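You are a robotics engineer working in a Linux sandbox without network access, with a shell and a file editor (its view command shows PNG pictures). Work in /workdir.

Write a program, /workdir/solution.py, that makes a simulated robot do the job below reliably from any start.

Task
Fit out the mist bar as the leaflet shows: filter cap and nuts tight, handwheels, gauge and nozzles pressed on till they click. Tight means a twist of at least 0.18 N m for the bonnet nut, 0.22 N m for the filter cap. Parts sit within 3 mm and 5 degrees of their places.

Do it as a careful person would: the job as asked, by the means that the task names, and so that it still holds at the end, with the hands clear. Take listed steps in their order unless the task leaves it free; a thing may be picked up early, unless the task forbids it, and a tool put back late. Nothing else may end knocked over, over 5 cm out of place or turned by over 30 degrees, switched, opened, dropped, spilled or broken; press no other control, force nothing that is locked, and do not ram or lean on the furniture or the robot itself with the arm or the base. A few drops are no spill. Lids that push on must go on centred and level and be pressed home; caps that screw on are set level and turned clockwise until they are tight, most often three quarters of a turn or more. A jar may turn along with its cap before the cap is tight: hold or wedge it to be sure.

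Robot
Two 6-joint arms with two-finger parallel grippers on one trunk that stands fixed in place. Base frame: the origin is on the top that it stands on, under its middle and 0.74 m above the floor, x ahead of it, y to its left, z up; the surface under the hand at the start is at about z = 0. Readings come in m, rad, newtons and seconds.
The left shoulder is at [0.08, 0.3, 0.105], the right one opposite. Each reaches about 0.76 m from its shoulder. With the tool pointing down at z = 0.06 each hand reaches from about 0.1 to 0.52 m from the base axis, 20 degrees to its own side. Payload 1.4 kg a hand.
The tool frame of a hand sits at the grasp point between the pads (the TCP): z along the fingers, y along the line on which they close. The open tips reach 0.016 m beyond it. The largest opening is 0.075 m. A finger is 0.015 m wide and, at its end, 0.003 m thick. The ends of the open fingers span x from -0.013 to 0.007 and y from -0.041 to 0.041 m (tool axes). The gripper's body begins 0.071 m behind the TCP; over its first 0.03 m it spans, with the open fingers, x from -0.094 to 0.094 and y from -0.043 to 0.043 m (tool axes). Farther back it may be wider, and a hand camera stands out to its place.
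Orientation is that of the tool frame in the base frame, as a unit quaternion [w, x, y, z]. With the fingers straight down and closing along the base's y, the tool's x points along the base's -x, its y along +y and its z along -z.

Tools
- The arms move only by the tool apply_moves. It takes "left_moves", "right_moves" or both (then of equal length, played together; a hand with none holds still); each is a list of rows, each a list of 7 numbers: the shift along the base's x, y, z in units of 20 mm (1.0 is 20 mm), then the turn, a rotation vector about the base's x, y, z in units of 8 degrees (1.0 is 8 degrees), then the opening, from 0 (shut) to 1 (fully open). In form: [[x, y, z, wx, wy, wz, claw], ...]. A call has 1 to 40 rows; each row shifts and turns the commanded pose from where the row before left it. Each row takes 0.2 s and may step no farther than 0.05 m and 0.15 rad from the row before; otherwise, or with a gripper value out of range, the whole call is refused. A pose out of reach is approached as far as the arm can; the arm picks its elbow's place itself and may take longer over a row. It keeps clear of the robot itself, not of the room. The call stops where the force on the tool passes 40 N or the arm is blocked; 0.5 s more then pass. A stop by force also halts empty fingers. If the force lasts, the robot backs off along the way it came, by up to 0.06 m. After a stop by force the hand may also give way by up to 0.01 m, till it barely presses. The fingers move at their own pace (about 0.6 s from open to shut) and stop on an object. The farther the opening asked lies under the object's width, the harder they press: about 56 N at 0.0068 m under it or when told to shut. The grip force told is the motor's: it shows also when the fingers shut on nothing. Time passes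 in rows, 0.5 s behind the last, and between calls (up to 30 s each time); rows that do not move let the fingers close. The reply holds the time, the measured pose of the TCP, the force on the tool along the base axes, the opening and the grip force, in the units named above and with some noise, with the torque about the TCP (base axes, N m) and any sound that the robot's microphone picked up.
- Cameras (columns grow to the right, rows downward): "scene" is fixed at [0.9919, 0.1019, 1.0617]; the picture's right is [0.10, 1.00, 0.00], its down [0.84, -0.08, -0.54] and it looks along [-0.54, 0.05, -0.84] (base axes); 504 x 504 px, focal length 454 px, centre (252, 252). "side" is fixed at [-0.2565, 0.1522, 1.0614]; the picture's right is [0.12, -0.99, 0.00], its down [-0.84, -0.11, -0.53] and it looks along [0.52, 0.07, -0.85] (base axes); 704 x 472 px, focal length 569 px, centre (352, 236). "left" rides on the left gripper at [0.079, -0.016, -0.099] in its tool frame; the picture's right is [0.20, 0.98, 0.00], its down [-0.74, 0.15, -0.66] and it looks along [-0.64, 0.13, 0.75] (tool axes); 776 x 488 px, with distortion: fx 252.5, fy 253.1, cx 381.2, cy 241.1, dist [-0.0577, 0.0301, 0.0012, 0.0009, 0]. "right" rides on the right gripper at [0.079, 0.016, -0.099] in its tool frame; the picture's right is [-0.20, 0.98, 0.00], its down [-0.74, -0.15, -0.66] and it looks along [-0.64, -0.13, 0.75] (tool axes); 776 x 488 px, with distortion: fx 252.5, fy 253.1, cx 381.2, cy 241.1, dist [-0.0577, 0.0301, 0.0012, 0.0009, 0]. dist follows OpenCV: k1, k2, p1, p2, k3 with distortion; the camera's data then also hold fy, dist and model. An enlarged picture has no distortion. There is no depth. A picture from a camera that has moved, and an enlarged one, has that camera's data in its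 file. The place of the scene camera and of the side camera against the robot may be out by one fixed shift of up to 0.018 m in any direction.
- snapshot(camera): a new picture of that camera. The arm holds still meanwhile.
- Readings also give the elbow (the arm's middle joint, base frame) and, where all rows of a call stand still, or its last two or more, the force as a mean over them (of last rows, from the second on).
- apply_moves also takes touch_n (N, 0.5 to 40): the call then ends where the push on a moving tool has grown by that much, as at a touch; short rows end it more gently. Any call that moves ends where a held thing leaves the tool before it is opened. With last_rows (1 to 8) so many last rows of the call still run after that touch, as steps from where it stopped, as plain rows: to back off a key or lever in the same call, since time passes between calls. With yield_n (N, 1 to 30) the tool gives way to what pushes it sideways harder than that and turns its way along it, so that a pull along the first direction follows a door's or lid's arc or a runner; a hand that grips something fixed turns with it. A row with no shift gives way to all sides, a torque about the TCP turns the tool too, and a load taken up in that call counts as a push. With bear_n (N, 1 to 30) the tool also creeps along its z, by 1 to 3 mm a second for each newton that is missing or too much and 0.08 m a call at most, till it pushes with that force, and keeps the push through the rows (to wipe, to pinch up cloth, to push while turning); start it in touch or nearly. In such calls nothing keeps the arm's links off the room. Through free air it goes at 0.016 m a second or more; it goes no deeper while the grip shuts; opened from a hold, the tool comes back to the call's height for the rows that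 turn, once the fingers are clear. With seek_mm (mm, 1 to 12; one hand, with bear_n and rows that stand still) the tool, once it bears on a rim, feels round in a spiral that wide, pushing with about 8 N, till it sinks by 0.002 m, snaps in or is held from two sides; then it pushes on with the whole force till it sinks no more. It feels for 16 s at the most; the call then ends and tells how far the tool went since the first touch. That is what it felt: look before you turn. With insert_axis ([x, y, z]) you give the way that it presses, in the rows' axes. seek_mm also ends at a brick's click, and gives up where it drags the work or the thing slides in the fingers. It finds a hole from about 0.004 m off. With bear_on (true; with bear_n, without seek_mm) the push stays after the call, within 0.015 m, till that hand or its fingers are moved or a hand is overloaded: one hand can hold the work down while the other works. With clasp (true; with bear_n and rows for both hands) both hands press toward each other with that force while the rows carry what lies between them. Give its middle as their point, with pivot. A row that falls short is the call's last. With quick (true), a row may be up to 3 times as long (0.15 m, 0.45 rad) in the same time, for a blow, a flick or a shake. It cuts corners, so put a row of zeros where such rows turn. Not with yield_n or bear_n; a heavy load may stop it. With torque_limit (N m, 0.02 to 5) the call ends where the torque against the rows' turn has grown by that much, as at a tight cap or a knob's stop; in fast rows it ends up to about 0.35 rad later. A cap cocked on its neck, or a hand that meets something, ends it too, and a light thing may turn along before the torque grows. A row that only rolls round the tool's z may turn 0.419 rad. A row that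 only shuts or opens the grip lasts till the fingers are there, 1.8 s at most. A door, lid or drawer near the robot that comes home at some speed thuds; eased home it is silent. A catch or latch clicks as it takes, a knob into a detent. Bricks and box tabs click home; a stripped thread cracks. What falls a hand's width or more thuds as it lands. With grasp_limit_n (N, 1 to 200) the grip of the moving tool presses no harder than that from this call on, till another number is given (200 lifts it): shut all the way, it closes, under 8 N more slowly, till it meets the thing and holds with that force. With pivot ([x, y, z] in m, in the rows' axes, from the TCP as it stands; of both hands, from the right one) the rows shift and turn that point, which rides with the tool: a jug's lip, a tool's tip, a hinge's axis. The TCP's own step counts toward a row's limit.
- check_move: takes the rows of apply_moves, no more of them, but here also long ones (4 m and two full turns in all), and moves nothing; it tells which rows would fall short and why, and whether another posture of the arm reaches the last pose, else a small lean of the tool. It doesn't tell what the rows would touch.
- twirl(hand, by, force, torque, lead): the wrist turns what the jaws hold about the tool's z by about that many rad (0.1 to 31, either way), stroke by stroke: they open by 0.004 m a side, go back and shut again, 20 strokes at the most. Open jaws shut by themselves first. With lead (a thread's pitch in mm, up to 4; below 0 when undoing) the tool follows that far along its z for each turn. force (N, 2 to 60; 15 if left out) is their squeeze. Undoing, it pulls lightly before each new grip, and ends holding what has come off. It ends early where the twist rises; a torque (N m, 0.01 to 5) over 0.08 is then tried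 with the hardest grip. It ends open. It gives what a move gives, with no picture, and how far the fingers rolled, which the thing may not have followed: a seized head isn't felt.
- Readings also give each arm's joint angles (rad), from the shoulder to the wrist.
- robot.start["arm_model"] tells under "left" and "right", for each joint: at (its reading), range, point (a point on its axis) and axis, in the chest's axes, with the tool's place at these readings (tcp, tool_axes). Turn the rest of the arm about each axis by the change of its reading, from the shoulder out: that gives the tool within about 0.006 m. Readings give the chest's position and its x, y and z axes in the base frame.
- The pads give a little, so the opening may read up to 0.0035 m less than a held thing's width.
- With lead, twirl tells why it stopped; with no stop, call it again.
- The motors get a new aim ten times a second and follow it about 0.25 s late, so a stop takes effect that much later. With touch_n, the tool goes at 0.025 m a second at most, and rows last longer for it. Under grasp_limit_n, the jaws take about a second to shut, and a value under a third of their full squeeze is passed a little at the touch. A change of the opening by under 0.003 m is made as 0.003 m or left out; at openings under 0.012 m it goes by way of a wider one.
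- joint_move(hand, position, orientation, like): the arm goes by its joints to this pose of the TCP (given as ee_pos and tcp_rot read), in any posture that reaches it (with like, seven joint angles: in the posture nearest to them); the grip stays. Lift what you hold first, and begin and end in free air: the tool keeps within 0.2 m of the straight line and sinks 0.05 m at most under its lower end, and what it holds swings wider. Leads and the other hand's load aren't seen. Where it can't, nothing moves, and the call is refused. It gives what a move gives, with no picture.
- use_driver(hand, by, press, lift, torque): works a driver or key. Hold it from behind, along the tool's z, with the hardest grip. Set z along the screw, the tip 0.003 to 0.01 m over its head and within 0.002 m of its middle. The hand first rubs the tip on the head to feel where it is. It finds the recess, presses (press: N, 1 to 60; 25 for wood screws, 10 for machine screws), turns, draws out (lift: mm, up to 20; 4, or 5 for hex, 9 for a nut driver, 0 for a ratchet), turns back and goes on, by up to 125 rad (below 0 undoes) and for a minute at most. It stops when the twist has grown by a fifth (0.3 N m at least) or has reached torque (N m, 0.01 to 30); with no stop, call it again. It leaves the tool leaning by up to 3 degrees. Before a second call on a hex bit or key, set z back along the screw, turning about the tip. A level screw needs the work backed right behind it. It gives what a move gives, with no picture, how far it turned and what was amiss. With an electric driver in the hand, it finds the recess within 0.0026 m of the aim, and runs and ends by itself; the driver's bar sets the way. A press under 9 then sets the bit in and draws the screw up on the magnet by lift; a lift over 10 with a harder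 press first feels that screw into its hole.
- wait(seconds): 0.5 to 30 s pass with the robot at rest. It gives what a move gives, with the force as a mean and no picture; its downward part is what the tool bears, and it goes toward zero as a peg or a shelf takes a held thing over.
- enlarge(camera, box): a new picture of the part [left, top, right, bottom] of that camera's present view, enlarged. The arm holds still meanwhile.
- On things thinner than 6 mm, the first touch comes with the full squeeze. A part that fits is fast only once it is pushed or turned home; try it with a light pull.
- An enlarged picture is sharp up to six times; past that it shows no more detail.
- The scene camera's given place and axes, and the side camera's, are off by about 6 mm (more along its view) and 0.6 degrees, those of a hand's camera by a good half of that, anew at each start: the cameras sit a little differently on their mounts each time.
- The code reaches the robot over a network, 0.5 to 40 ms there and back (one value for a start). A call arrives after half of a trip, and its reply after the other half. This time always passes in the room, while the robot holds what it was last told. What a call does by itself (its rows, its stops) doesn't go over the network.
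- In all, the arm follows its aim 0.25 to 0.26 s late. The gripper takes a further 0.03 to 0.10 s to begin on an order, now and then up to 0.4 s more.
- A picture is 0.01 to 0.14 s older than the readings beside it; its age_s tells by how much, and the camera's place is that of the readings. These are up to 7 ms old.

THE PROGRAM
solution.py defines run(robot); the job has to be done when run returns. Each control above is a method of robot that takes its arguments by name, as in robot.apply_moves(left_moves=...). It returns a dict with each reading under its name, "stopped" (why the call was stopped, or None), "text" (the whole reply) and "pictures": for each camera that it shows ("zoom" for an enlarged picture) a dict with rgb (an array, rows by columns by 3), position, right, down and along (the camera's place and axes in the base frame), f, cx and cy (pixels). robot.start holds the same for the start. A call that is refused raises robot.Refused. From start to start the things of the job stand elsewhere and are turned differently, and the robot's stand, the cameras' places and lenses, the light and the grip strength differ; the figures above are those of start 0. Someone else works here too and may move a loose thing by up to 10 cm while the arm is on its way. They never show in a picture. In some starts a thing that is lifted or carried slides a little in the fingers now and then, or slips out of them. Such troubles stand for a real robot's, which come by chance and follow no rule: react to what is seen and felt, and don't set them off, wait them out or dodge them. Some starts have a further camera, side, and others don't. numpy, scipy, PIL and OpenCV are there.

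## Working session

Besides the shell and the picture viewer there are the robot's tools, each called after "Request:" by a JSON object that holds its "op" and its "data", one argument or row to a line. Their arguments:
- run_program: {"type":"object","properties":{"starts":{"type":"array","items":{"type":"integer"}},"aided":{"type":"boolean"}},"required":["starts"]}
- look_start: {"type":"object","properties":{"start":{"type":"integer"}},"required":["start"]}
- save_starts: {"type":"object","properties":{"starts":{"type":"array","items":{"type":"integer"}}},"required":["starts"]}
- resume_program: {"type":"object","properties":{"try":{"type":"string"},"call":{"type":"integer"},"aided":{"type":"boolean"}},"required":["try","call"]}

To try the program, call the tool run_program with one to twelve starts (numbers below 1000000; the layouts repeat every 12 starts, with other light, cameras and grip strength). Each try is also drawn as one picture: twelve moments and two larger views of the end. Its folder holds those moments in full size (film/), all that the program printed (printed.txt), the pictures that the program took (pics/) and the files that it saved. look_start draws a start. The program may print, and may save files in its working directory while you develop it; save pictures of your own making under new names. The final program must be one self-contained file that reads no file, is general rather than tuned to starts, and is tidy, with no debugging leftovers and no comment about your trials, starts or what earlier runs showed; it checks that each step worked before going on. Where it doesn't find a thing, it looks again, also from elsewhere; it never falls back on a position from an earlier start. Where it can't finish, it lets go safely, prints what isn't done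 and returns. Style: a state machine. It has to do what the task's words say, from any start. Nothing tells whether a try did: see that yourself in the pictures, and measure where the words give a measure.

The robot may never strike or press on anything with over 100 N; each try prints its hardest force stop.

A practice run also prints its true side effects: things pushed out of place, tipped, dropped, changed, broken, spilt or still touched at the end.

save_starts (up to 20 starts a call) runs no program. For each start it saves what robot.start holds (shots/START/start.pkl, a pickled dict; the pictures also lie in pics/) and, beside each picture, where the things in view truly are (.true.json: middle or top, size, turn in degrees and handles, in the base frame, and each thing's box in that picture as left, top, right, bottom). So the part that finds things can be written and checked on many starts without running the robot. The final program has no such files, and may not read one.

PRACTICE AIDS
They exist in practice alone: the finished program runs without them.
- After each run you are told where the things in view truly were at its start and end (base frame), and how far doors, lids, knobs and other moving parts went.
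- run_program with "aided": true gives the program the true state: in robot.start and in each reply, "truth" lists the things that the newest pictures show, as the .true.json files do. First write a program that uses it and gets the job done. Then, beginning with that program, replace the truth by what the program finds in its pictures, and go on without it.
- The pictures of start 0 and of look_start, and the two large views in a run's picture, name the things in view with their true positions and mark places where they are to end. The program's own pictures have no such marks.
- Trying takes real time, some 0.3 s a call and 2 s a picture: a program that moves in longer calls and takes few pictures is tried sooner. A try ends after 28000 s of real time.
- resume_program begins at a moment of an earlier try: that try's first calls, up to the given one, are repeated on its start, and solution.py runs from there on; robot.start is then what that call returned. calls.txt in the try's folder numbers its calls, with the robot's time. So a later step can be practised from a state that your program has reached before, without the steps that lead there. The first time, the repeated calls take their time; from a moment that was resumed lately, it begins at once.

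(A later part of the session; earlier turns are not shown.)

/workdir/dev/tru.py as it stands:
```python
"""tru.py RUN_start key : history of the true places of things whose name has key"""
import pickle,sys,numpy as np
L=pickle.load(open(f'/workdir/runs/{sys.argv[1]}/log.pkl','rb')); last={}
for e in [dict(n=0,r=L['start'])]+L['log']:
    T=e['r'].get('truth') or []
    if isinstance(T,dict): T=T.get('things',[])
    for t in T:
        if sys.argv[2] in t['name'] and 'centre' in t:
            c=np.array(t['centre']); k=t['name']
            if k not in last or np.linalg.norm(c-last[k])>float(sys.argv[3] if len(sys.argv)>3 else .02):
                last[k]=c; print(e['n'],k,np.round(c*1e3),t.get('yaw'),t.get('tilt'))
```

```bash
cd /workdir; sed -n 340,670p src/l_job.py
```

```text
        bearable = move.put.best[move.grasp] + (24 if thing.kind is RING else 8)
        if seat and norm(self.foot()[:2]) < 0.03 and self.foot()[2] < seat.over - seat.home + 8 * MM:
            arm.go(shifted(arm.pose, (seat.over - seat.home + 0.012 - self.foot()[2]) * UP), 0.01, free=False)
        move.put = seat_station(room, seat) if seat else Station(room, thing.kind, move.put.pose, 0.01)
        move.grasp, thing.planned = 0, thing.in_tool
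        note('rethink: cost', move.put.best[0], bearable)  #D
        return self.bring if move.put.best[0] < bearable and self.may("rethink", 4, move) else self.set_aside

    def set_aside(self):
        """Chooses a place on the table for a held part that can't go to its goal."""
        scene, move = self.scene, self.move
        arm, thing = move.arm, move.thing
        note('SET ASIDE')  #D
        as_held = frame((arm.pose @ thing.in_tool)[:3, :3])
        as_held[2, 3] = MM - carry(as_held, thing.kind.skin.points)[:, 2].min()
        thing.pose = arm.pose @ thing.in_tool
        for rests in (thing.kind.rests, [as_held]) * self.may("set aside", 3, move):
            stations = [Station(Room(scene, arm), thing.kind, pose, 0.01) for pose, _ in free_places(scene, thing, rests, self.chance, 30)]
            if any(np.isfinite(station.best[0]) for station in stations):
                move.put = min(stations, key=lambda station: station.best[0])
                move.seat, move.grasp, thing.planned = None, 0, thing.in_tool
                self.tries[move, "rethink"] = 2
                return self.bring
        return self.leave

    def leave(self):
        """Lowers a part for which there is no good place down to whatever is under it, and lets it go."""
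        arm, thing = self.move.arm, self.move.thing
        note('LEAVE')  #D
        room, path = Room(self.scene, arm), arm.line_to(shifted(arm.pose, -arm.pose[2, 3] * UP))
        free = np.minimum(np.minimum(*room.clear(path, room.tool_balls())), arm.inside(path)) > 0
        arm.follow((np.r_[[arm.joints], path[np.cumprod(free) > 0]], SLOW), free=False)
        thing.pose, self.slip = arm.pose @ thing.in_tool, np.eye(4)
        on_neck = thing.kind is RING and self.move.seat and norm(self.foot()[:2]) < 0.02
        self.let_go()
        return self.inspect_ring if on_neck else self.loosen

    def put_down(self):
        """Sets the part on the table."""
        scene, move = self.scene, self.move
        arm, thing = move.arm, move.thing
        self.sight()
        if not self.holds():
            return self.lost
        if self.slid():
            return self.rethink
        arm.go(self.tool_for(2 * MM + arm.doubt_in_height(self.tool_for(0))), 0.006, rest=3)
        arm.dip(thing.in_tool[:3, 3], (arm.pose @ thing.in_tool - self.goal())[2, 3] + 9 * MM)
        note('put down', (arm.pose @ thing.in_tool - self.goal())[:3, 3] * 1e3)  #D
        thing.pose = shifted(levelled(move.put.pose), (arm.pose @ thing.in_tool - self.goal())[:3, 3] * [1, 1, 0])
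        thing.blur, thing.level = 3 * MM, thing.middle[2]
        scene.loose.append(thing)
        self.let_go()
        if scene.find_again(scene.look(arm, thing.middle, 0.075), thing):
            return self.choose
        scene.astray.add(thing.kind)
        return self.look_back

    def let_go(self):
        arm = self.move.arm
        arm.follow(free=False, rest=0)
        arm.grip(max(self.move.put.opening, 0.011))
        arm.held = None
        arm.go(shifted(arm.pose, self.move.put.rise * UP), 0.012, free=False)

    # ------------------------------------------------------------ fitting

    def align(self):
        """Brings the part's foot over the mouth of its seat."""
        move = self.move
        arm, seat, mouth = move.arm, move.seat, move.seat.entry - move.seat.home
        for _ in range(6):
            seen = self.sight(seat)
            if not self.holds():
                return self.lost
            if self.slid():
                return self.rethink
            if not seen and not self.may("part unseen", 2, move):
                return self.baulk
            foot = self.foot()
            off, lean, height = norm(foot[:2]), norm(foot[3:]), foot[2] - mouth
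            if seen and off < 3.5 * MM and lean < 2 * DEG and 2 * MM < height < 9 * MM:
                break
            level = mouth + 5 * MM if off < 3.5 * MM or seat.over == seat.entry else max(foot[2], mouth + 5 * MM)
            arm.go(arm.unswung(self.tool_for(level), move.thing.in_tool[:3, 3]), 0.008, rest=3)
        else:
            if not self.may("out of line", 1, move) or off > 6 * MM:
                return self.baulk
        if not self.placed and self.may("seat unseen", 4):
            return self.baulk
        return self.lay_ring if seat.kind is RING else self.enter

    def enter(self):
        """Aims the foot finely and lowers it into the mouth."""
        move = self.move
        arm, seat, foot = move.arm, move.seat, move.thing.in_tool[:3, 3]
        mouth, misses = seat.entry - seat.home, self.tries[move, "miss"]
        aside = 1.5 * MM * (misses > 1) * rot_z(2.4 * misses)[0]
        arm.nudge(foot, carry(self.goal(), (mouth - MM) * UP + aside), 0.5 * MM)
        note('nudged', self.foot() * 1e3)  #D
        arm.dip(foot, self.foot()[2] - mouth + 5.5 * MM)
        note('dipped', self.foot() * 1e3, 'depth', (mouth - self.foot()[2]) * 1e3)  #D
        if self.foot()[2] > mouth - 2.6 * MM:
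            arm.go(shifted(arm.pose, -2.5 * MM * UP), 0.004, free=False, push=pushing(carry(arm.pose, foot), 4))
            note('pushed', self.foot() * 1e3, 'depth', (mouth - self.foot()[2]) * 1e3)  #D
        return self.push_home if self.foot()[2] < mouth - 2.6 * MM and norm(self.foot()[:2]) < 5 * MM else self.back_off

    def back_off(self):
        """Lifts a part that has missed the mouth. As its foot stood on the rim, what it seemed to be higher or lower
        than that tells by how much the camera misjudges its distance."""
        move = self.move
        arm, seat, mouth = move.arm, move.seat, move.seat.entry - move.seat.home
        if self.sight(seat) and abs(self.foot()[2] - mouth) < 4.5 * MM:
            line = unit(carry(arm.pose, move.thing.in_tool[:3, 3]) - (arm.pose @ arm.camera_in_tool())[:3, 3])
            move.parallax += line * (self.foot()[2] - mouth + 0.5 * MM) / min(line[2], -0.6)
            note('parallax', move.parallax * 1e3, self.foot() * 1e3)  #D
        arm.go(shifted(arm.pose, (mouth + 7 * MM - self.foot()[2]) * UP), 0.006, free=False)
        return self.align if self.may("miss", 4, move) else self.baulk

    def lay_ring(self):
        """Hooks the ring's far side over the neck, draws it up against that and lets it slide down."""
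        move = self.move
        arm, seat = move.arm, move.seat
        mouth, centre = seat.entry - seat.home, move.thing.in_tool[:3, 3]
        far = unit((carry(arm.pose, centre) - carry(arm.pose, CORNER)) * [1, 1, 0])
        level = self.tool_for(mouth + 9 * MM)
        pivot = carry(level, CORNER)
        arm.go(frame(rot_vec(np.cross(UP, far) * 7 * DEG), pivot + far * MM) @ shifted(level, -pivot), 0.008, rest=3)
        arm.nudge(centre, carry(self.goal(), mouth * UP) + far * MM, 0.4 * MM)
        note('ring over', self.foot() * 1e3, 'far', far @ self.goal()[:3, :3], truth_of(self))  #D
        arm.dip(CORNER, carry(arm.pose, CORNER)[2] - self.goal()[2, 3] - mouth + MM)
        note('ring down', self.foot() * 1e3, 'tip', (carry(arm.pose, CORNER)[2] - self.goal()[2, 3] - mouth) * 1e3)  #D
        arm.nudge(centre, carry(self.goal(), self.foot()[2] * UP) - 1.5 * MM * far, 0.4 * MM)
        self.let_go()
        return self.inspect_ring

    def see_ring(self):
        """Measures the ring on the neck. Tells whether it is there, and whether it is down."""
        scene, ring = self.scene, self.move.thing
        view = scene.look(self.move.arm, carry(self.goal(), [(0, 0, 0.03), (0, 0, -0.01)]), 0.036, slip=self.slip)
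        if scene.see_seat(view, NECK):
            self.slip = view.slip
        seen = scene.see_on_neck(view, ring)
        part = inverse(scene.bar @ NECK.pose) @ ring.pose
        note('INSPECT', ring.kind.name, 'seen', seen, part[:3, 3] * 1e3, part[:2, 2] / DEG, truth_of(self))  #D
        return seen, seen and norm(part[:2, 3]) < 4 * MM and part[2, 3] < 4.5 * MM and norm(part[:2, 2]) < 7 * DEG

    def inspect_ring(self):
        """Looks whether the ring has slid down the neck."""
        scene, ring = self.scene, self.move.thing
        ring.pose, ring.blur = shifted(scene.bar @ NECK.pose, 0.012 * UP), MM
        scene.loose.append(ring)
        seen, down = self.see_ring()
        if down or not seen:
            scene.loose.remove(ring)
        return self.accept if down else self.choose if seen else self.lost

    def aim_across(self):
        """Measures a ring that has stayed on the rim, and brings the open fingers down on either side of it."""
        scene, move = self.scene, self.move
        arm, ring, planned = move.arm, move.thing, move.thing.pose
        view = scene.look(arm)
        scene.see_bar(view)
        self.slip = view.slip
        seen, down = self.see_ring()
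        if down or not seen:
            scene.loose.remove(ring)
            return self.accept if down else self.search
        self.tool = self.slip @ shifted(self.tool, ring.middle - carry(planned, RING.middle))
        if abs((ring.pose - planned)[:3, 2] @ self.tool[:3, 1]) > 8 * DEG or ring.sightings == 0:
            ring.sightings += 1
            return self.choose
        arm.go(self.tool, 0.008, rest=3)
        arm.nudge(TIP, carry(self.tool, TIP), 1.2 * MM)
        arm.dip(TIP, (carry(arm.pose, TIP) - carry(self.tool, TIP))[2])
        note('across', step_between(self.tool, arm.pose) * 1e3)  #D
        return self.level_ring

    def level_ring(self):
        """Grips the ring lightly, turns it level round the neck and lets it slide down."""
        arm, ring = self.move.arm, self.move.thing
        arm.grip(2 * RING.radius - 2 * MM, grasp_limit_n=SQUEEZE[RING])
        level = self.slip @ levelling(self.scene.bar, ring) @ inverse(self.slip) @ arm.pose
        note('gripped', arm.gap * 1e3, arm.reply[arm.side + '_grasp_force'], step_between(self.tool, arm.pose) * 1e3)  #D
        arm.go(level, 0.008, free=False)
        note('levelled', arm.gap * 1e3, arm.reply[arm.side + '_grasp_force'], step_between(level, arm.pose) * 1e3)  #D
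        arm.dip(TIP, (carry(arm.pose, TIP) - carry(level, TIP))[2] + 5 * MM)
        self.scene.loose.remove(ring)
        self.let_go()
        return self.inspect_ring

    def push_home(self):
        """Takes the part down its seat, and pushes harder while it sticks."""
        arm, seat, force, lowest = self.move.arm, self.move.seat, 0, np.inf
        self.slip = shifted(self.slip, self.goal()[:3, :2] @ self.foot()[:2])
        arm.heard = ""
        for _ in range(30):
            height = self.foot()[2]
            step = 3 * MM if force else np.clip(height - 2 * MM, 4 * MM, 0.012)
            played = arm.go(self.tool_for(height - step), 0.005, free=False, push=pushing(self.goal()[:3, 3], force))
            note('F', force, self.foot() * 1e3, arm.exerted()[:3], arm.heard)  #D
            force, lowest = force + 4 * (height - self.foot()[2] < 0.4 * step), min(lowest, self.foot()[2])
            astray = not played or self.foot()[2] < -0.01 or norm(self.foot()[:2]) > 7 * MM
            if "snap" in arm.heard or astray or force > FIRMEST[seat.fixing]:
                break
        leeway = (2 + self.tries[seat, "retake"] if seat.fixing == "lay" else 10) * MM
        self.felt = "snap" in arm.heard or seat.fixing != "press" and not astray and lowest < leeway
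        if not self.felt:
            arm.follow(free=False)
            if self.sight(seat) and (norm(self.foot()[:2]) > 4 * MM or self.foot()[2] > (seat.entry - seat.home) / 2):
                return self.back_off
        return self.start_thread if seat.fixing == "screw" else self.release

    def start_thread(self):
        """Finds how far the hand can turn about the seat's axis."""
        self.level, self.turned, self.twists = self.foot()[2], 0.0, []
        room, axis = Room(self.scene, self.move.arm), frame(None, self.goal()[:3, 3])
        tools = axis @ frames(turns(2, np.outer([-1, 1], SPINS[1:23])), np.zeros(3)) @ inverse(axis) @ self.tool_for(0)
        self.ahead, behind = SPINS[np.cumprod(tool_costs(room, tools, self.move.put.opening, self.level) < 9, 1).sum(1)]
        self.sweep = max(self.ahead + behind, 20 * DEG)
        note('thread', self.level * 1e3, 'ahead', self.ahead / DEG, 'sweep', self.sweep / DEG)  #D
        return self.screw

    def turn(self, angle, pace, **options):
        """Turns the tool clockwise about the seat's axis, at the height that the thread gives. Returns how far it went."""
        arm, axis, before = self.move.arm, frame(None, self.goal()[:3, 3]), self.move.arm.pose
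        tool = self.tool_for(max(self.level - PITCH * self.turned / (2 * math.pi), 0))
        angles = np.linspace(0, -angle, 2 + int(abs(angle) / (2 * DEG)))
        arm.follow((solve_joints(arm.side, axis @ frames(turns(2, angles), np.zeros(3)) @ inverse(axis) @ tool)[0], pace), **options)
        went = angle - wrap(angle + step_between(before, arm.pose)[5])
        self.ahead -= went
        return went

    def twist(self, angle):
        """Turns the gripped part, and returns by how much the twist then exceeds that of the free thread."""
        arm = self.move.arm
        went = self.turn(angle, 0.04, free=False, push=pushing(self.goal()[:3, 3], 3))
        self.turned += went
        self.twists.append(arm.wrench[5])
        note('twist', angle / DEG, 'went', went / DEG, 'sum', self.turned / DEG, self.foot() * 1e3, 'read', arm.wrench[5], arm.heard, truth_of(self))  #D
        return arm.wrench[5] - (np.median(self.twists[:-1]) if len(self.twists) > 3 else 0.05)

    def wind_back(self, angle):
        """Takes a new grip on the part, further back."""
        arm = self.move.arm
        arm.follow(free=False, rest=0)
        arm.grip(self.move.put.opening)
        self.turn(-min(angle, max(self.sweep - self.ahead, 0)), FAST)
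        arm.grip(0, grasp_limit_n=55)

    def screw(self):
        """One short stroke, clockwise."""
        if self.ahead < 15 * DEG:
            self.wind_back(self.sweep)
        if not self.holds() or self.turned > 12 * math.pi or not self.may("stroke", 400):
            self.felt = False
            return self.release
        return self.tighten if self.twist(min(self.ahead, STROKE / 2 if self.turned > FREE_TURN else STROKE)) > 0.2 else self.screw

    def tighten(self):
        """Turns on with a fresh grip, in small steps, till the part is surely tight."""
        self.wind_back(max(45 * DEG - self.ahead, 0))
        self.felt = self.holds() and any(self.twist(step * DEG) > TIGHT for step in (8, 9, 11, 14))
        return self.release if self.felt else self.screw

    def release(self):
        move = self.move
        move.thing.pose = shifted(self.scene.bar @ move.seat.pose, max(self.foot()[2], 0) * UP * (not self.felt))
        self.let_go()
        return self.inspect

    def see_let_go(self):
        """Measures the part that has been let go on its seat. Tells whether it is there, and its pose against its home."""
        scene, seat, thing = self.scene, self.move.seat, self.move.thing
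        view = scene.look(self.move.arm, carry(self.goal(), [(0, 0, thing.kind.height), (0, 0, 0.02 - seat.home)]), 0.03, slip=self.slip)
        scene.loose.append(thing)
        if scene.see_seat(view, seat):
            self.slip = view.slip
        scene.loose.remove(thing)
        seen = scene.see_fitted(view, thing)
        part = inverse(scene.bar @ seat.pose) @ thing.pose
        note('INSPECT', thing.kind.name, 'felt', self.felt, 'seen', seen, part[:3, 3] * 1e3, part[:2, 2] / DEG, truth_of(self))  #D
        return seen, part

    def inspect(self):
        """Looks whether the part sits at its home."""
        seat, (seen, part) = self.move.seat, self.see_let_go()
        in_line = norm(part[:2, 3]) < 4 * MM and norm(part[:2, 2]) < 9 * DEG
        self.felt |= seat.fixing == "lay" and seen and part[2, 3] < 1.5 * MM
        high = part[2, 3] > (8 if seat.kind is SCREEN else 3) * MM
        doubted = seen and (high or not in_line) and seat.fixing != "press" and self.may("doubt", 2)
        if self.felt and not doubted:
            return self.accept
        return self.retake if in_line and (seat.fixing != "press" or self.may("same grasp", 1, self.move)) else self.loosen

    def accept(self):
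        seat, thing = self.move.seat, self.move.thing
        note('FITTED', thing.kind.name)  #D
        thing.pose = seat.pose
        self.scene.fitted.append(thing)
        self.todo[0].remove(seat)
        return self.choose

    def retake(self):
        """Takes hold again of a part that stands on its seat but isn't home."""
        move = self.move
        arm, thing = move.arm, move.thing
        if not self.may("retake", 4):
            self.scene.loose.append(thing)
            return self.give_up
        thing.in_tool = thing.planned
        arm.go(self.tool_for(max(thing.pose[2, 3] - move.seat.home, 0)), 0.008, rest=3)
        arm.grip(0, grasp_limit_n=SQUEEZE.get(thing.kind, 55))
        arm.held = thing
        return self.push_home if self.holds() else self.lost

    def loosen(self):
        """Counts a part that has missed its seat, or needs another grasp, among the loose things again."""
        scene, thing = self.scene, self.move.thing
        note('LOOSEN')  #D
        thing.level = thing.middle[2]
        scene.loose.append(thing)
        scene.astray.add(thing.kind)
        return self.choose if scene.find_again(scene.look(self.move.arm, thing.middle, 0.075, slip=self.slip), thing) else self.look_back


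def run(robot):
    Job(robot).run()
```

```bash
cd /workdir; sed -n 1168,1200p runs/063_start100/log.txt | cut -c1-260; echo; sed -n 106,124p runs/063_start106/log.txt | cut -c1-300
```

```text
965 t1922 FITTED handwheel
965 t1922 > choose
965 t1922 MOVE gauge [465.9 268.2 23.4] left tilt 22.5 h [0. 0. 36.1] skew 0 cost 0.458 seat [-67. 0. 40.5]
965 t1922 > approach
969 t1932 > aim
970 t1932 again gauge 1.45 0.819 0.664 [3.4 -1. -1.8]
970 t1932 seen [3.6 -1. 0. ] slip [0. 0. -1.8] arm off [-2.9 0.7 0.1 -5.7 -3.2 -2.3]
970 t1932 > reach
971 t1935 near [-0.3 -0.1 4.7] for 6.38
974 t1938    dip 4.69 left 0.562 gave 0.00554 calls 3 lead 1
975 t1939 stage [-1.1 -0.4 0.6] 54.9 [-62.5 367.5 1717.2 717.5 -47.4 -242.9]
975 t1939 down [-1.1 -0.4 0.6] [-0. 0.5 0.1]
975 t1939 > grasp
976 t1940 gap 40.9 width 41.6 force 55 [-0. -0.2 0. -0. -0. -0.4]
978 t1943 held 1 0.85 123 [0.1 0.1 -0.4 -4.7 5.8 2. ] False
978 t1943 sight  
978 t1943 > bring
979 t1945 cut short: stopped in row 8 (left hand): the held thing left the tool; the commanded pose is now the measured one []
979 t1945 > lost
979 t1945 LOST 0
988 t1961 > choose
988 t1961 no move for gauge []
988 t1961 > search
990 t1967 > choose
990 t1967 no move for gauge []
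990 t1967 > search
992 t1970 > choose
992 t1970 no move for gauge []
992 t1970 > search
994 t1978 > choose
994 t1978 no move for gauge []
994 t1978 > search
996 t1985 > choose

111 t252 FITTED filter screen
111 t252 > choose
111 t252 MOVE sealing ring [284.7 161.3 31. ] right tilt 39 h [0. -25.4 3. ] skew 0 cost 2.75 seat [-135.  0. 66.2]
111 t252 > approach
114 t261 > aim
115 t261 again sealing ring 1.45 0.823 0.994 [-3. 0.9 3. ]
115 t261 seen [-2.9 0.8 -0.2] slip [-0. 0. 3.] arm off [3.9 -1.3 -8.7 -17.7 -6.3 -7.6]
115 t261 > reach_ring
117 t264 again sealing ring 1.45 0.831 0.991 [0.5 -0.2 0.2]
125 t272 cut short: stopped in row 2 (right hand): the force on the tool passed its limit at 79 N (the readings are from after the stop); the commanded pose is now the measured one []
125 t272 ring tip [6.5 2.7 4.3] moved [0.5 -0.2 0.2]
128 t274 again sealing ring 1.45 0 -0.133 [0. 0. 0.]
128 t274 again sealing ring 1.35 0 0.587 [9.7 -8.2 0. ]
128 t274 again sealing ring 1.25 0 0.768 [9.7 -2.2 -5.4]
128 t274 again sealing ring 1.25 0 0.849 [8.7 -1.5 -6.7]
128 t274 again sealing ring 1.25 0 0.79 [9. -7.2 -4.2]
128 t274 again sealing ring 1.25 0.701 1 [6.7 -0.2 -1.4]
138 t284    dip 12.4 left 2.62 gave -0.0388 calls 8 lead 1.48
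139 t285 ring tip [-0.8 0.1 -0.3] moved [7.3 -0.8 -1.5]
```

```bash
cd /workdir; cat src/g_arm.py
```

```text
# ---------------------------------------------------------------- arms

VERBOSE = False  #D
OPEN, STRETCHED = 0.075, 0.65
FAST, SLOW = 0.04, 0.01
STIFFNESS = np.array([80.0, 80, 80, 10, 10, 10])
FRICTION, FRICTION_PER_LOAD = np.array([8, 5, 9, 10, 12, 11]) * MM, np.array([2, 2, 1.5, 7, 7, 7]) * MM
FLEX = np.array([1.1, 1.0, 3.0, 5.0]) * MM
PLAY, SAG = np.array([1.5, 1, 0.4, 1, 1, 1.6]) * MM, np.array([0, -2, -2, -2, 0, 0]) * MM


class Calibration:
    """A Kalman filter for the place of the bar, and for each arm's joint offsets, camera mount, give under load and play at the base."""

    def __init__(self):
        self.state = np.r_[np.zeros(3), np.zeros(12), FLEX, PLAY[0], np.zeros(12), FLEX, PLAY[0]]
        self.loosen()

    def loosen(self):
        arm = [0.01, 0.012, 0.02, 0.03, 0.03, 0.06] + [0.004] * 3 + [0.006] * 3 + [0.0004, 0.0005, 0.003, 0.003, 0.0011]
        self.doubt = np.diag(np.r_[0.02, 0.02, 0.06, arm, arm] ** 2)

    def of(self, side, state=None):
        return (self.state if state is None else state)[3:].reshape(2, -1)[int(side == "right")]

    def bar(self, state=None):
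        x, y, yaw = (self.state if state is None else state)[:3]
        return frame(rot_z(yaw), (x, y, 0))

    def slopes(self, pose_of):
        """How a pose, given as a function of the state, changes with it."""
        pose = pose_of(self.state)
        return np.array([step_between(pose, pose_of(self.state + step)) for step in np.eye(len(self.state)) * 1e-6]).T / 1e-6

    def learn(self, view, solids, seen, others, noise, guess, least=0.45):
        """Fits solids to a view; `seen` gives their pose as a function of the state. Returns the fit if it is sound."""
        pose, slopes = seen(self.state), self.slopes(seen)
        doubt = slopes @ self.doubt @ slopes.T + noise
        reach = np.clip(2.5 * math.sqrt(np.linalg.eigvalsh(doubt[:3, :3])[-1]), 2 * MM, 0.014)
        fit = Fit(view, Body(solids, pose), others, doubt, reach, guess(pose, reach))
        if fit.match < least or fit.points < 30:
            return None
        softening = np.linalg.inv(np.eye(6) + fit.knowledge @ noise)
        self.doubt = np.linalg.inv(np.linalg.inv(self.doubt) + slopes.T @ softening @ fit.knowledge @ slopes)
        self.doubt = (self.doubt + self.doubt.T) / 2
        self.state = self.state + self.doubt @ slopes.T @ softening @ fit.evidence
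        return fit


class Arm:
    """One arm. Poses and joint angles are the true ones as far as the calibration knows them; the aim that is
    sent to the motors leads them by each joint's sag, friction and play."""

    def __init__(self, robot, side, calibration):
        self.robot, self.side, self.calibration = robot, side, calibration
        self.lens = robot.start["pictures"][side]
        self.read, self.lag = None, np.zeros(6)
        self.stickiness, self.push = np.ones(6), np.zeros(6)
        self.take(robot.start)
        self.aim, self.opening, self.adrift, self.heard = self.read.copy(), OPEN, False, ""
        self.mount = inverse(tool_pose(side, self.read)) @ picture_pose(self.lens)
        self.held, self.failures = None, []

    def take(self, reply):
        """Keeps the readings of a reply."""
        side, sign = self.side, -SIDES[self.side]
        q = reply[side + "_joint angles"]
        rough = np.array([sign * q[0], q[1], q[3], q[4], sign * (q[5] - math.pi / 2), sign * q[6]])
        slopes = jacobian(side, rough)[:3]
        read = rough + slopes.T @ np.linalg.solve(slopes @ slopes.T + 0.12 ** 2 * np.eye(3), reply[side + "_ee_pos"] - tool_pose(side, rough)[:3, 3])
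        if self.read is not None:
            self.lag = np.clip(self.lag - (read - self.read) / np.maximum(self.play(), 0.4 * MM), -1, 1)
        self.read, self.gap = read, reply[side + "_finger_gap"]
        self.wrench = np.r_[reply[side + "_contact_force"], reply[side + "_torque"]]
        self.reply = reply

    def play(self, state=None):
        """How far each joint stays behind its reading once it moves; `lag` is the share of that which is taken up."""
        return np.r_[self.calibration.of(self.side, state)[16], PLAY[1:]]

    def bias(self, torques, state=None):
        """How far the joints are beyond their readings when they bear these torques."""
        own = self.calibration.of(self.side, state)
        return own[:6] + np.r_[0, own[12:16], 0] * torques

    def true(self, reading, state=None):
        read, lag = reading
        return read + lag * self.play(state) + self.bias(gravity(self.side, read), state)

    @property
    def joints(self):
        return self.read + self.lag * self.play() + self.bias(gravity(self.side, self.read) - torques_for(self.side, self.read, self.push))

    @property
    def pose(self):
        return tool_pose(self.side, self.joints)

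    def camera_in_tool(self, state=None):
        return stepped(self.mount, self.calibration.of(self.side, state)[6:12])

    def camera(self, reading, state=None):
        return tool_pose(self.side, self.true(reading, state)) @ self.camera_in_tool(state)

    def row(self, step):
        return np.r_[step / np.repeat([0.02, 8 * DEG], 3), self.opening / OPEN].tolist()

    def rows_to(self, aims):
        rows, last = [], self.aim
        for aim in aims:
            span = step_between(*tool_pose(self.side, np.array([last, aim])))
            count = 1 + int(max(norm(span[:3]) / 0.042, norm(span[3:]) / 0.13, np.abs(aim - last).max() / 0.2))
            poses = tool_pose(self.side, np.linspace(last, aim, count + 1))
            rows += [self.row(step_between(a, b)) for a, b in itertools.pairwise(poses)]
            last = aim
        return rows

    def solve(self, poses):
        """The joint angles for tool poses, and how far inside the motors' ranges they are (below 0: out of reach)."""
        joints, beyond = solve_joints(self.side, poses)
        return joints, self.inside(joints) - beyond

    def inside(self, joints):
        reading = joints - self.bias(0)
        return np.minimum(reading - LOWEST, HIGHEST - reading).min(-1)

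    def raised(self, tools, by):
        """Tool poses so much higher. With the arm nearly stretched they swing up about its shoulder, to stay within reach."""
        joints, far = self.solve(tools)[0], np.linalg.norm(tools[..., :2, 3] - shoulder(self.side)[:2], axis=-1) - LINKS[1, 0]
        swung = by * np.interp(joints[..., 2], (0.9, 1.3), (1, 0))
        joints[..., 1] -= swung / far
        return frames(np.eye(3), np.multiply.outer(by - swung, UP)) @ tool_pose(self.side, joints)

    def anchor(self):
        """Tells the motors their aim outright, as after a call that was cut short it is unknown."""
        pose = tool_pose(self.side, self.aim)
        turn = np.roll(Rotation.from_matrix(pose[:3, :3]).as_quat(), 1)
        with contextlib.suppress(self.robot.Refused):
            self.take(self.robot.joint_move(hand=self.side, position=pose[:3, 3].tolist(), orientation=turn.tolist(),
                                            like=self.reply[self.side + "_joint angles"]))
            self.adrift = False

    def send(self, aims, opening=None, **options):
        """Plays aims (joint angles as read) as rows. Tells whether all of them were played."""
        if self.adrift:
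            self.anchor()
        aims = np.clip(aims, LOWEST - [0, 0, 0.07, 0, 0, 0], HIGHEST)
        self.opening = self.opening if opening is None else float(np.clip(opening, 0, OPEN))
        rows, self.aim = self.rows_to(aims), aims[-1]
        for first in range(0, len(rows), 40):
            reply = self.robot.apply_moves(**{self.side + "_moves": rows[first:first + 40]}, **options)
            self.take(reply)
            self.heard += " ".join(line for line in reply["text"].splitlines() if "heard" in line)
            if reply["stopped"] or "out of reach" in reply["text"]:
                note('cut short:', reply['stopped'], [l for l in reply['text'].splitlines() if 'reach' in l])  #D
                self.aim, self.adrift, self.push = self.read.copy(), True, np.zeros(6)
                return False
        return True

    def rows_of(self, legs):
        """The joint angles, row by row, along legs: each is a path of joint angles and its pace in metres a row."""
        goals = [self.joints]
        for path, pace in legs:
            goals += list(eased(self.side, np.r_[goals[-1:], np.atleast_2d(path)], pace))
        return np.array(goals)

    def leads(self, goals, pushes):
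        """The aims that take the joints through some goals while the tool pushes, and for the last of them each joint's
        friction, the way it goes and the angle at which it took that way."""
        aims, last, turned, way, slack = [], goals[0], goals[0], np.zeros(6), -self.lag
        for goal, push in zip(goals[1:], pushes):
            moved = np.abs(goal - last) > 1.5 * MM
            turned = np.where(moved & (np.sign(goal - last) != way), last, turned)
            way, last = np.where(moved, np.sign(goal - last), way), np.where(moved, goal, last)
            slack = np.where(way == 0, slack, way)
            load = torques_for(self.side, goal, push)
            borne = gravity(self.side, goal) - load
            aims.append(goal - self.bias(borne) + SAG + slack * self.play() + way * self.friction(borne) + load / STIFFNESS)
        return aims, self.friction(borne), way, turned

    def reaches(self, *legs):
        """Asks the robot whether it would follow some legs without meeting itself."""
        if self.adrift:
            self.anchor()
        aims = np.array(self.leads(self.rows_of(legs), itertools.repeat(np.zeros(6)))[0])
        poses = tool_pose(self.side, np.r_[[self.aim], aims[::-(1 + len(aims) // 40)][::-1]])
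        rows = [self.row(step_between(a, b)) for a, b in itertools.pairwise(poses)]
        return "every row is in reach" in self.robot.check_move(**{self.side + "_moves": rows})["text"]

    def follow(self, *legs, rest=2, free=True, push=(0,) * 6, **options):
        """Goes along legs while its push (a force, and its moment about the base's origin) changes to the one given.
        In free air it learns the joints' friction."""
        goals, push = list(self.rows_of(legs)), np.array(push, float)
        ramp = 1 + int(norm(push[:3] - self.push[:3]) / 3)
        goals += goals[-1:] * max(ramp + 1 - len(goals), 0)
        aims, friction, way, turned = self.leads(goals, [self.push + (push - self.push) * min(row / ramp, 1) for row in range(1, len(goals))])
        self.push = push
        played = self.send(aims + aims[-1:] * rest + [aims[-1] - way * friction], **options)
        short = (goals[-1] - self.joints) * (np.abs(goals[-1] - turned) > 12 * MM) * np.abs(way)
        note('   short', short * 1e3, 'way', way.astype(int), 'free' if free else '') if VERBOSE else 0  #D
        if played and free and goals[-1][2] > 1.1 and legs and legs[-1][1] < FAST:
            self.stickiness = np.clip(self.stickiness * (1 + 0.08 * way * np.clip(short, -8 * MM, 8 * MM) / friction), 0.7, 1.4)
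        return played

    def exerted(self):  #D
        return np.linalg.lstsq(jacobian(self.side, self.joints).T, STIFFNESS * (self.aim - self.read - SAG), rcond=1e-3)[0]  #D
  #D
    def dip(self, point, depth):
        """Lowers a point of the tool by the shoulder joint alone, step by step till it is there or stands on something.
        The other joints stick and keep it on its way."""
        top, first, slope = carry(self.pose, point)[2], self.joints[1], -self.slopes(point)[2, 1]
        friction, aim = self.friction(gravity(self.side, self.read))[1], self.aim.copy()
        aim[1] = self.read[1] + SAG[1] + 0.7 * friction
        for _ in range(16):
            sunk = top - carry(self.pose, point)[2]
            wrist_gave, shoulder_lags = (self.joints[1] - first) * slope - sunk, ((aim - self.read - SAG)[1] - 1.25 * friction) * slope
            if depth - sunk < 0.6 * MM or wrist_gave > 1.3 * MM or shoulder_lags > 3 * MM:
                break
            aim[1] += np.clip(0.85 * (depth - sunk), 1.2 * MM, 3 * MM) / slope
            if not self.send([aim] * 2):
                return
        note('   dip', depth * 1e3, 'left', (depth - sunk) * 1e3, 'gave', wrist_gave * 1e3, 'calls', _, 'lead', (aim - self.read - SAG)[1] / friction)  #D
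        aim[1] = self.read[1] + SAG[1]
        self.send([aim])

    def friction(self, torques):
        """By how much the aim has to lead each joint to move it while it bears these torques."""
        return (FRICTION + FRICTION_PER_LOAD * np.abs(torques)) * self.stickiness

    def doubt_in_height(self, tool):
        """By how much the shoulder's friction may leave the tool above or below a pose."""
        joints = self.solve(tool)[0]
        return 2 * MM + self.friction(gravity(self.side, joints))[1] * abs(jacobian(self.side, joints)[2, 1]) / 2

    def slopes(self, point):
        """How a point of the tool moves with each joint."""
        slopes = jacobian(self.side, self.joints)
        return slopes[:3] + np.cross(slopes[3:].T, self.pose[:3, :3] @ point).T

    def line_to(self, pose, start=None):
        """The joint angles along a straight line to a pose of the tool."""
        start = self.pose if start is None else start
        span = step_between(start, pose)
        count = 1 + int(max(norm(span[:3]) / 0.004, norm(span[3:]) / 0.04))
        return solve_joints(self.side, np.array([stepped(start, span * (i + 1) / count) for i in range(count)]))[0]

    def go(self, pose, pace=0.015, **options):
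        return self.follow((self.line_to(pose), pace), **options)

    def unswung(self, pose, point):
        """A pose, leaned a little about a point of the tool where that spares a move of the base joint, which moves coarsely."""
        swing, wrist, pivot = self.joints[0], carry(pose, -TCP), carry(pose, point)
        sideways = np.array([-math.sin(swing), math.cos(swing), 0])
        axis = np.cross(wrist - pivot, sideways)
        lean = -axis * ((wrist - shoulder(self.side)) @ sideways) / (axis @ axis)
        return frame(rot_vec(lean), pivot) @ shifted(pose, -pivot) if norm(lean) < 1.3 * DEG else pose

    def nudge(self, point, goal, within):
        """Turns the wrist, which moves more finely than the arm, till a dip would take a point of the tool to a goal."""
        misses = [np.inf] * 2
        for _ in range(6):
            slopes, miss = self.slopes(point)[:, [1, 3, 4]], goal - carry(self.pose, point)
            turn = np.linalg.solve(slopes.T @ slopes + 0.01 ** 2 * np.eye(3), slopes.T @ miss)[1:]
            misses.append(norm(miss - slopes[:, 0] * miss[2] / slopes[2, 0]))
            if misses[-1] < within or misses[-1] > 0.9 * misses[-3] > 2 * within:
                break
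            if not self.follow((self.joints + np.r_[0, 0, 0, np.clip(turn, -0.03, 0.03), 0], FAST)):
                break
        return misses[-1] < within

    def creep(self, point, goal):
        """Lowers a point of the tool to a goal by small joint moves of the shoulder and the wrist, as rows make the
        nearly stretched arm jump. Tells whether it got there."""
        for _ in range(40):
            slopes, miss = self.slopes(point)[:, [1, 3, 4]], goal - carry(self.pose, point)
            lengths = np.linalg.norm(slopes, axis=0)
            left = np.maximum(np.linalg.solve(slopes.T @ slopes + 0.02 ** 2 * np.eye(3), slopes.T @ miss) * lengths, [0, -1, -1])
            note('   creep', miss * 1e3, left * 1e3, self.read[1:5] * 1e3, (self.aim - self.read)[1:5] * 1e3)  #D
            if np.abs(left).max() < 1.5 * MM or (self.aim - self.read)[1] > 0.08:
                break
            step = np.sign(left) * np.clip(0.3 * np.abs(left), MM, 4 * MM) * (np.abs(left) > MM)
            self.aim = self.aim + np.eye(6)[:, [1, 3, 4]] @ (step / lengths)
            self.anchor()
        return np.abs(left).max() < 4 * MM

    def grip(self, opening, **options):
        """Works the fingers while the arm stands still."""
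        self.send([self.aim] * 3, opening, **options)

    def look(self, points=None, margin=0.01, closest=6):
        """A picture from the hand, enlarged on some points (`closest` times at most) if any are given."""
        height, width = self.lens["rgb"].shape[:2]
        reading = (self.read, self.lag)
        pose = self.camera(reading)
        low, high = np.zeros(2), np.array([width, height], float)
        if points is not None:
            local = carry(inverse(pose), np.atleast_2d(points))
            depth = np.maximum(local[:, 2:], 0.03)
            slope = np.clip(local[:, :2] / depth, -1.5, 1.5)
            square = (slope ** 2).sum(1, keepdims=True)
            k1, k2 = self.lens["dist"][:2]
            pixels = slope * (1 + k1 * square + k2 * square ** 2) * self.lens["f"] + [self.lens["cx"], self.lens["cy"]]
            rim = margin / depth * self.lens["f"]
            first, last = (pixels - rim).min(0), (pixels + rim).max(0)
            half = high / 2 * np.clip(((last - first) / high).max(), 1 / closest, 1)
            middle = np.clip((first + last) / 2, half, high - half)
            low, high = np.maximum(middle - half, 0), np.minimum(middle + half, high)
        reply = self.robot.enlarge(camera=self.side, box=[*map(float, low), *map(float, high)])
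        view = View(reply["pictures"]["zoom"], pose)
        view.arm, view.reading, view.gap, view.zoom = self, reading, self.gap, width / (high - low)[0]
        return view


def pushing(point, force):
    """A downward push at a point."""
    return -force * np.r_[UP, np.cross(point, UP)]


def eased(side, path, pace):
    """The rows that lead along a path of joint angles, beginning and ending gently."""
    travel = np.linalg.norm(np.diff(tool_pose(side, path)[:, :3, 3], axis=0), axis=1)
    along = np.r_[0, np.cumsum(np.maximum(travel, 0.3 * np.linalg.norm(np.diff(path, axis=0), axis=1)) + 1e-9)]
    count = math.ceil(along[-1] / pace) + 2 * (along[-1] > pace)
    steps = np.minimum(np.minimum(np.arange(count) + 1, count - np.arange(count)), 3)
    return np.array([np.interp(np.cumsum(steps) / steps.sum() * along[-1], along, angles) for angles in path.T]).T


def picture_pose(picture):
    axes = np.c_[picture["right"], picture["down"], picture["along"]]
    return frame(Rotation.from_matrix(axes).as_matrix(), picture["position"])
```

```bash
cd /workdir; ls runs/063_start100 | grep -v pkl; sed -n 976,995p runs/063_start100/calls.txt | cut -c1-250; sed -n 115,130p runs/063_start106/calls.txt | cut -c1-400; python dev/tru.py 063_start100 gauge | tail
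```

```text
calls.txt
film
film.png
log.txt
pics
printed.txt
s0059_pick.jpg
s0070_pick.jpg
s0078_held.jpg
s0081_held.jpg
s0081_seat.jpg
s0103_fitted.jpg
s0103_seat.jpg
s0108_pick.jpg
s0124_held.jpg
s0127_held.jpg
s0127_seat.jpg
s0129_held.jpg
s0129_seat.jpg
s0150_fitted.jpg
s0150_seat.jpg
s0154_pick.jpg
s0163_held.jpg
s0166_held.jpg
s0166_seat.jpg
s0168_held.jpg
s0168_seat.jpg
s0249_fitted.jpg
s0249_seat.jpg
s0253_pick.jpg
s0261_held.jpg
s0265_held.jpg
s0265_seat.jpg
s0268_held.jpg
s0268_seat.jpg
s0292_fitted.jpg
s0292_seat.jpg
s0297_pick.jpg
s0305_held.jpg
s0309_held.jpg
s0309_seat.jpg
s0311_held.jpg
s0311_seat.jpg
s0332_fitted.jpg
s0332_seat.jpg
s0336_pick.jpg
s0342_held.jpg
s0345_held.jpg
s0345_seat.jpg
s0347_held.jpg
s0347_seat.jpg
s0368_fitted.jpg
s0368_seat.jpg
s0372_pick.jpg
s0374_pick.jpg
s0383_held.jpg
s0386_held.jpg
s0386_seat.jpg
s0388_held.jpg
s0388_seat.jpg
s0409_fitted.jpg
s0409_seat.jpg
s0413_pick.jpg
s0422_held.jpg
s0425_held.jpg
s0425_seat.jpg
s0427_held.jpg
s0427_seat.jpg
s0507_fitted.jpg
s0507_seat.jpg
s0511_pick.jpg
s0513_pick.jpg
s0520_held.jpg
s0524_held.jpg
s0524_seat.jpg
s0526_held.jpg
s0526_seat.jpg
s0607_fitted.jpg
s0607_seat.jpg
s0613_pick.jpg
s0622_held.jpg
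s0626_held.jpg
s0626_seat.jpg
s0628_held.jpg
s0628_seat.jpg
s0708_fitted.jpg
s0708_seat.jpg
s0713_pick.jpg
s0715_pick.jpg
s0723_held.jpg
s0727_held.jpg
s0727_seat.jpg
s0729_held.jpg
s0729_seat.jpg
s0731_held.jpg
s0731_seat.jpg
s0811_fitted.jpg
s0811_seat.jpg
s0816_pick.jpg
s0826_held.jpg
s0829_held.jpg
s0829_seat.jpg
s0831_held.jpg
s0831_seat.jpg
s0852_fitted.jpg
s0852_seat.jpg
s0857_pick.jpg
s0859_pick.jpg
s0868_held.jpg
s0872_held.jpg
s0872_seat.jpg
s0874_held.jpg
s0874_seat.jpg
s0892_fitted.jpg
s0892_seat.jpg
s0896_pick.jpg
s0898_pick.jpg
s0906_held.jpg
s0909_held.jpg
s0909_seat.jpg
s0911_held.jpg
s0911_seat.jpg
s0928_fitted.jpg
s0928_seat.jpg
s0932_pick.jpg
s0942_held.jpg
s0945_held.jpg
s0945_seat.jpg
s0947_held.jpg
s0947_seat.jpg
s0965_fitted.jpg
s0965_seat.jpg
s0970_pick.jpg
s0978_held.jpg
s1036_pick.jpg
s1038_pick.jpg
s1049_held.jpg
s1051_held.jpg
s1069_pick.jpg
s1081_held.jpg
s1085_held.jpg
s1085_seat.jpg
s1087_held.jpg
s1087_seat.jpg
s1106_fitted.jpg
s1106_seat.jpg
s1111_pick.jpg
s1120_held.jpg
s1122_held.jpg
s1136_pick.jpg
s1145_held.jpg
s1148_held.jpg
s1148_seat.jpg
s1151_held.jpg
s1151_seat.jpg
s1153_held.jpg
s1153_seat.jpg
s1161_held.jpg
s1161_seat.jpg
s1163_held.jpg
s1163_seat.jpg
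s1183_fitted.jpg
s1183_seat.jpg
s1187_pick.jpg
s1201_held.jpg
s1204_held.jpg
s1218_pick.jpg
s1227_held.jpg
s1230_held.jpg
s1230_seat.jpg
s1232_held.jpg
s1232_seat.jpg
s1250_fitted.jpg
s1250_seat.jpg
s1254_pick.jpg
s1256_pick.jpg
s1264_held.jpg
s1266_held.jpg
s1280_pick.jpg
s1282_pick.jpg
s1296_held.jpg
s1300_held.jpg
s1300_seat.jpg
s1312_held.jpg
s1312_seat.jpg
s1314_held.jpg
s1314_seat.jpg
s1338_fitted.jpg
s1338_seat.jpg
solution.py
976 1940.1 s apply_moves
977 1942.6 s apply_moves
978 1942.6 s enlarge
979 1945.4 s apply_moves
980 1946.1 s joint_move
981 1947.0 s apply_moves
982 1950.4 s apply_moves
983 1950.4 s enlarge
984 1950.4 s enlarge
985 1951.2 s enlarge
986 1960.7 s apply_moves
987 1960.7 s enlarge
988 1961.2 s enlarge
989 1966.9 s apply_moves
990 1966.9 s enlarge
991 1970.5 s apply_moves
992 1970.5 s enlarge
993 1978.0 s apply_moves
994 1978.0 s enlarge
995 1985.3 s apply_moves
115 261.0 s enlarge
116 263.8 s apply_moves
117 263.8 s enlarge
118 265.2 s apply_moves
119 266.1 s apply_moves
120 267.1 s apply_moves
121 267.9 s apply_moves
122 268.9 s apply_moves
123 269.8 s apply_moves
124 270.7 s apply_moves
125 271.9 s apply_moves
126 272.6 s joint_move
127 274.3 s apply_moves
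128 274.3 s enlarge
129 276.0 s apply_moves
130 277.3 s apply_moves
```

```bash
cd /workdir; cat dev/tru.py | head -30; cat dev/pc.py | head -30; python dev/pc.py 063_start100 978 1031 4 480; ls runs/063_start100/pics | wc -l
```

```text
"""tru.py RUN_start key : history of the true places of things whose name has key"""
import pickle,sys,numpy as np
L=pickle.load(open(f'/workdir/runs/{sys.argv[1]}/log.pkl','rb')); last={}
for e in [dict(n=0,r=L['start'])]+L['log']:
    T=e['r'].get('truth') or []
    if isinstance(T,dict): T=T.get('things',[])
    for t in T:
        if sys.argv[2] in t['name'] and 'centre' in t:
            c=np.array(t['centre']); k=t['name']
            if k not in last or np.linalg.norm(c-last[k])>float(sys.argv[3] if len(sys.argv)>3 else .02):
                last[k]=c; print(e['n'],k,np.round(c*1e3),t.get('yaw'),t.get('tilt'))
"""pc.py RUN_start firstcall lastcall [cols width]: montage of the program's pictures by call number"""
import sys,glob,os,json
from PIL import Image,ImageDraw
d='/workdir/runs/'+sys.argv[1]; a,b=int(sys.argv[2]),int(sys.argv[3])
cols=int(sys.argv[4]) if len(sys.argv)>4 else 6; w=int(sys.argv[5]) if len(sys.argv)>5 else 250; h=w*488//776
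calls=[l.split() for l in open(d+'/calls.txt') if l.split()[-1]=='enlarge']
fs=sorted(glob.glob(d+'/pics/*_zoom.png'),key=lambda f:int(os.path.basename(f).split('_')[0]))
print(len(calls),len(fs))
ps=[(int(c[0]),c[1],f) for c,f in zip(calls,fs) if a<=int(c[0])<=b]
m=Image.new('RGB',(cols*w,-(-len(ps)//cols)*h))
for i,(n,t,f) in enumerate(ps):
    im=Image.open(f).convert('RGB'); im.thumbnail((w,h)); m.paste(im,(i%cols*w,i//cols*h))
    j=json.load(open(f[:-3]+'json')); ImageDraw.Draw(m).text((i%cols*w+2,i//cols*h+2),f"{n} {os.path.basename(f)[:-9]} {t}s {[round(x,2) for x in j['position']]}",fill=(255,255,0))
m.save('/workdir/v/m.png'); print(len(ps),m.size)
219 219
33 (1920, 2709)
446
```

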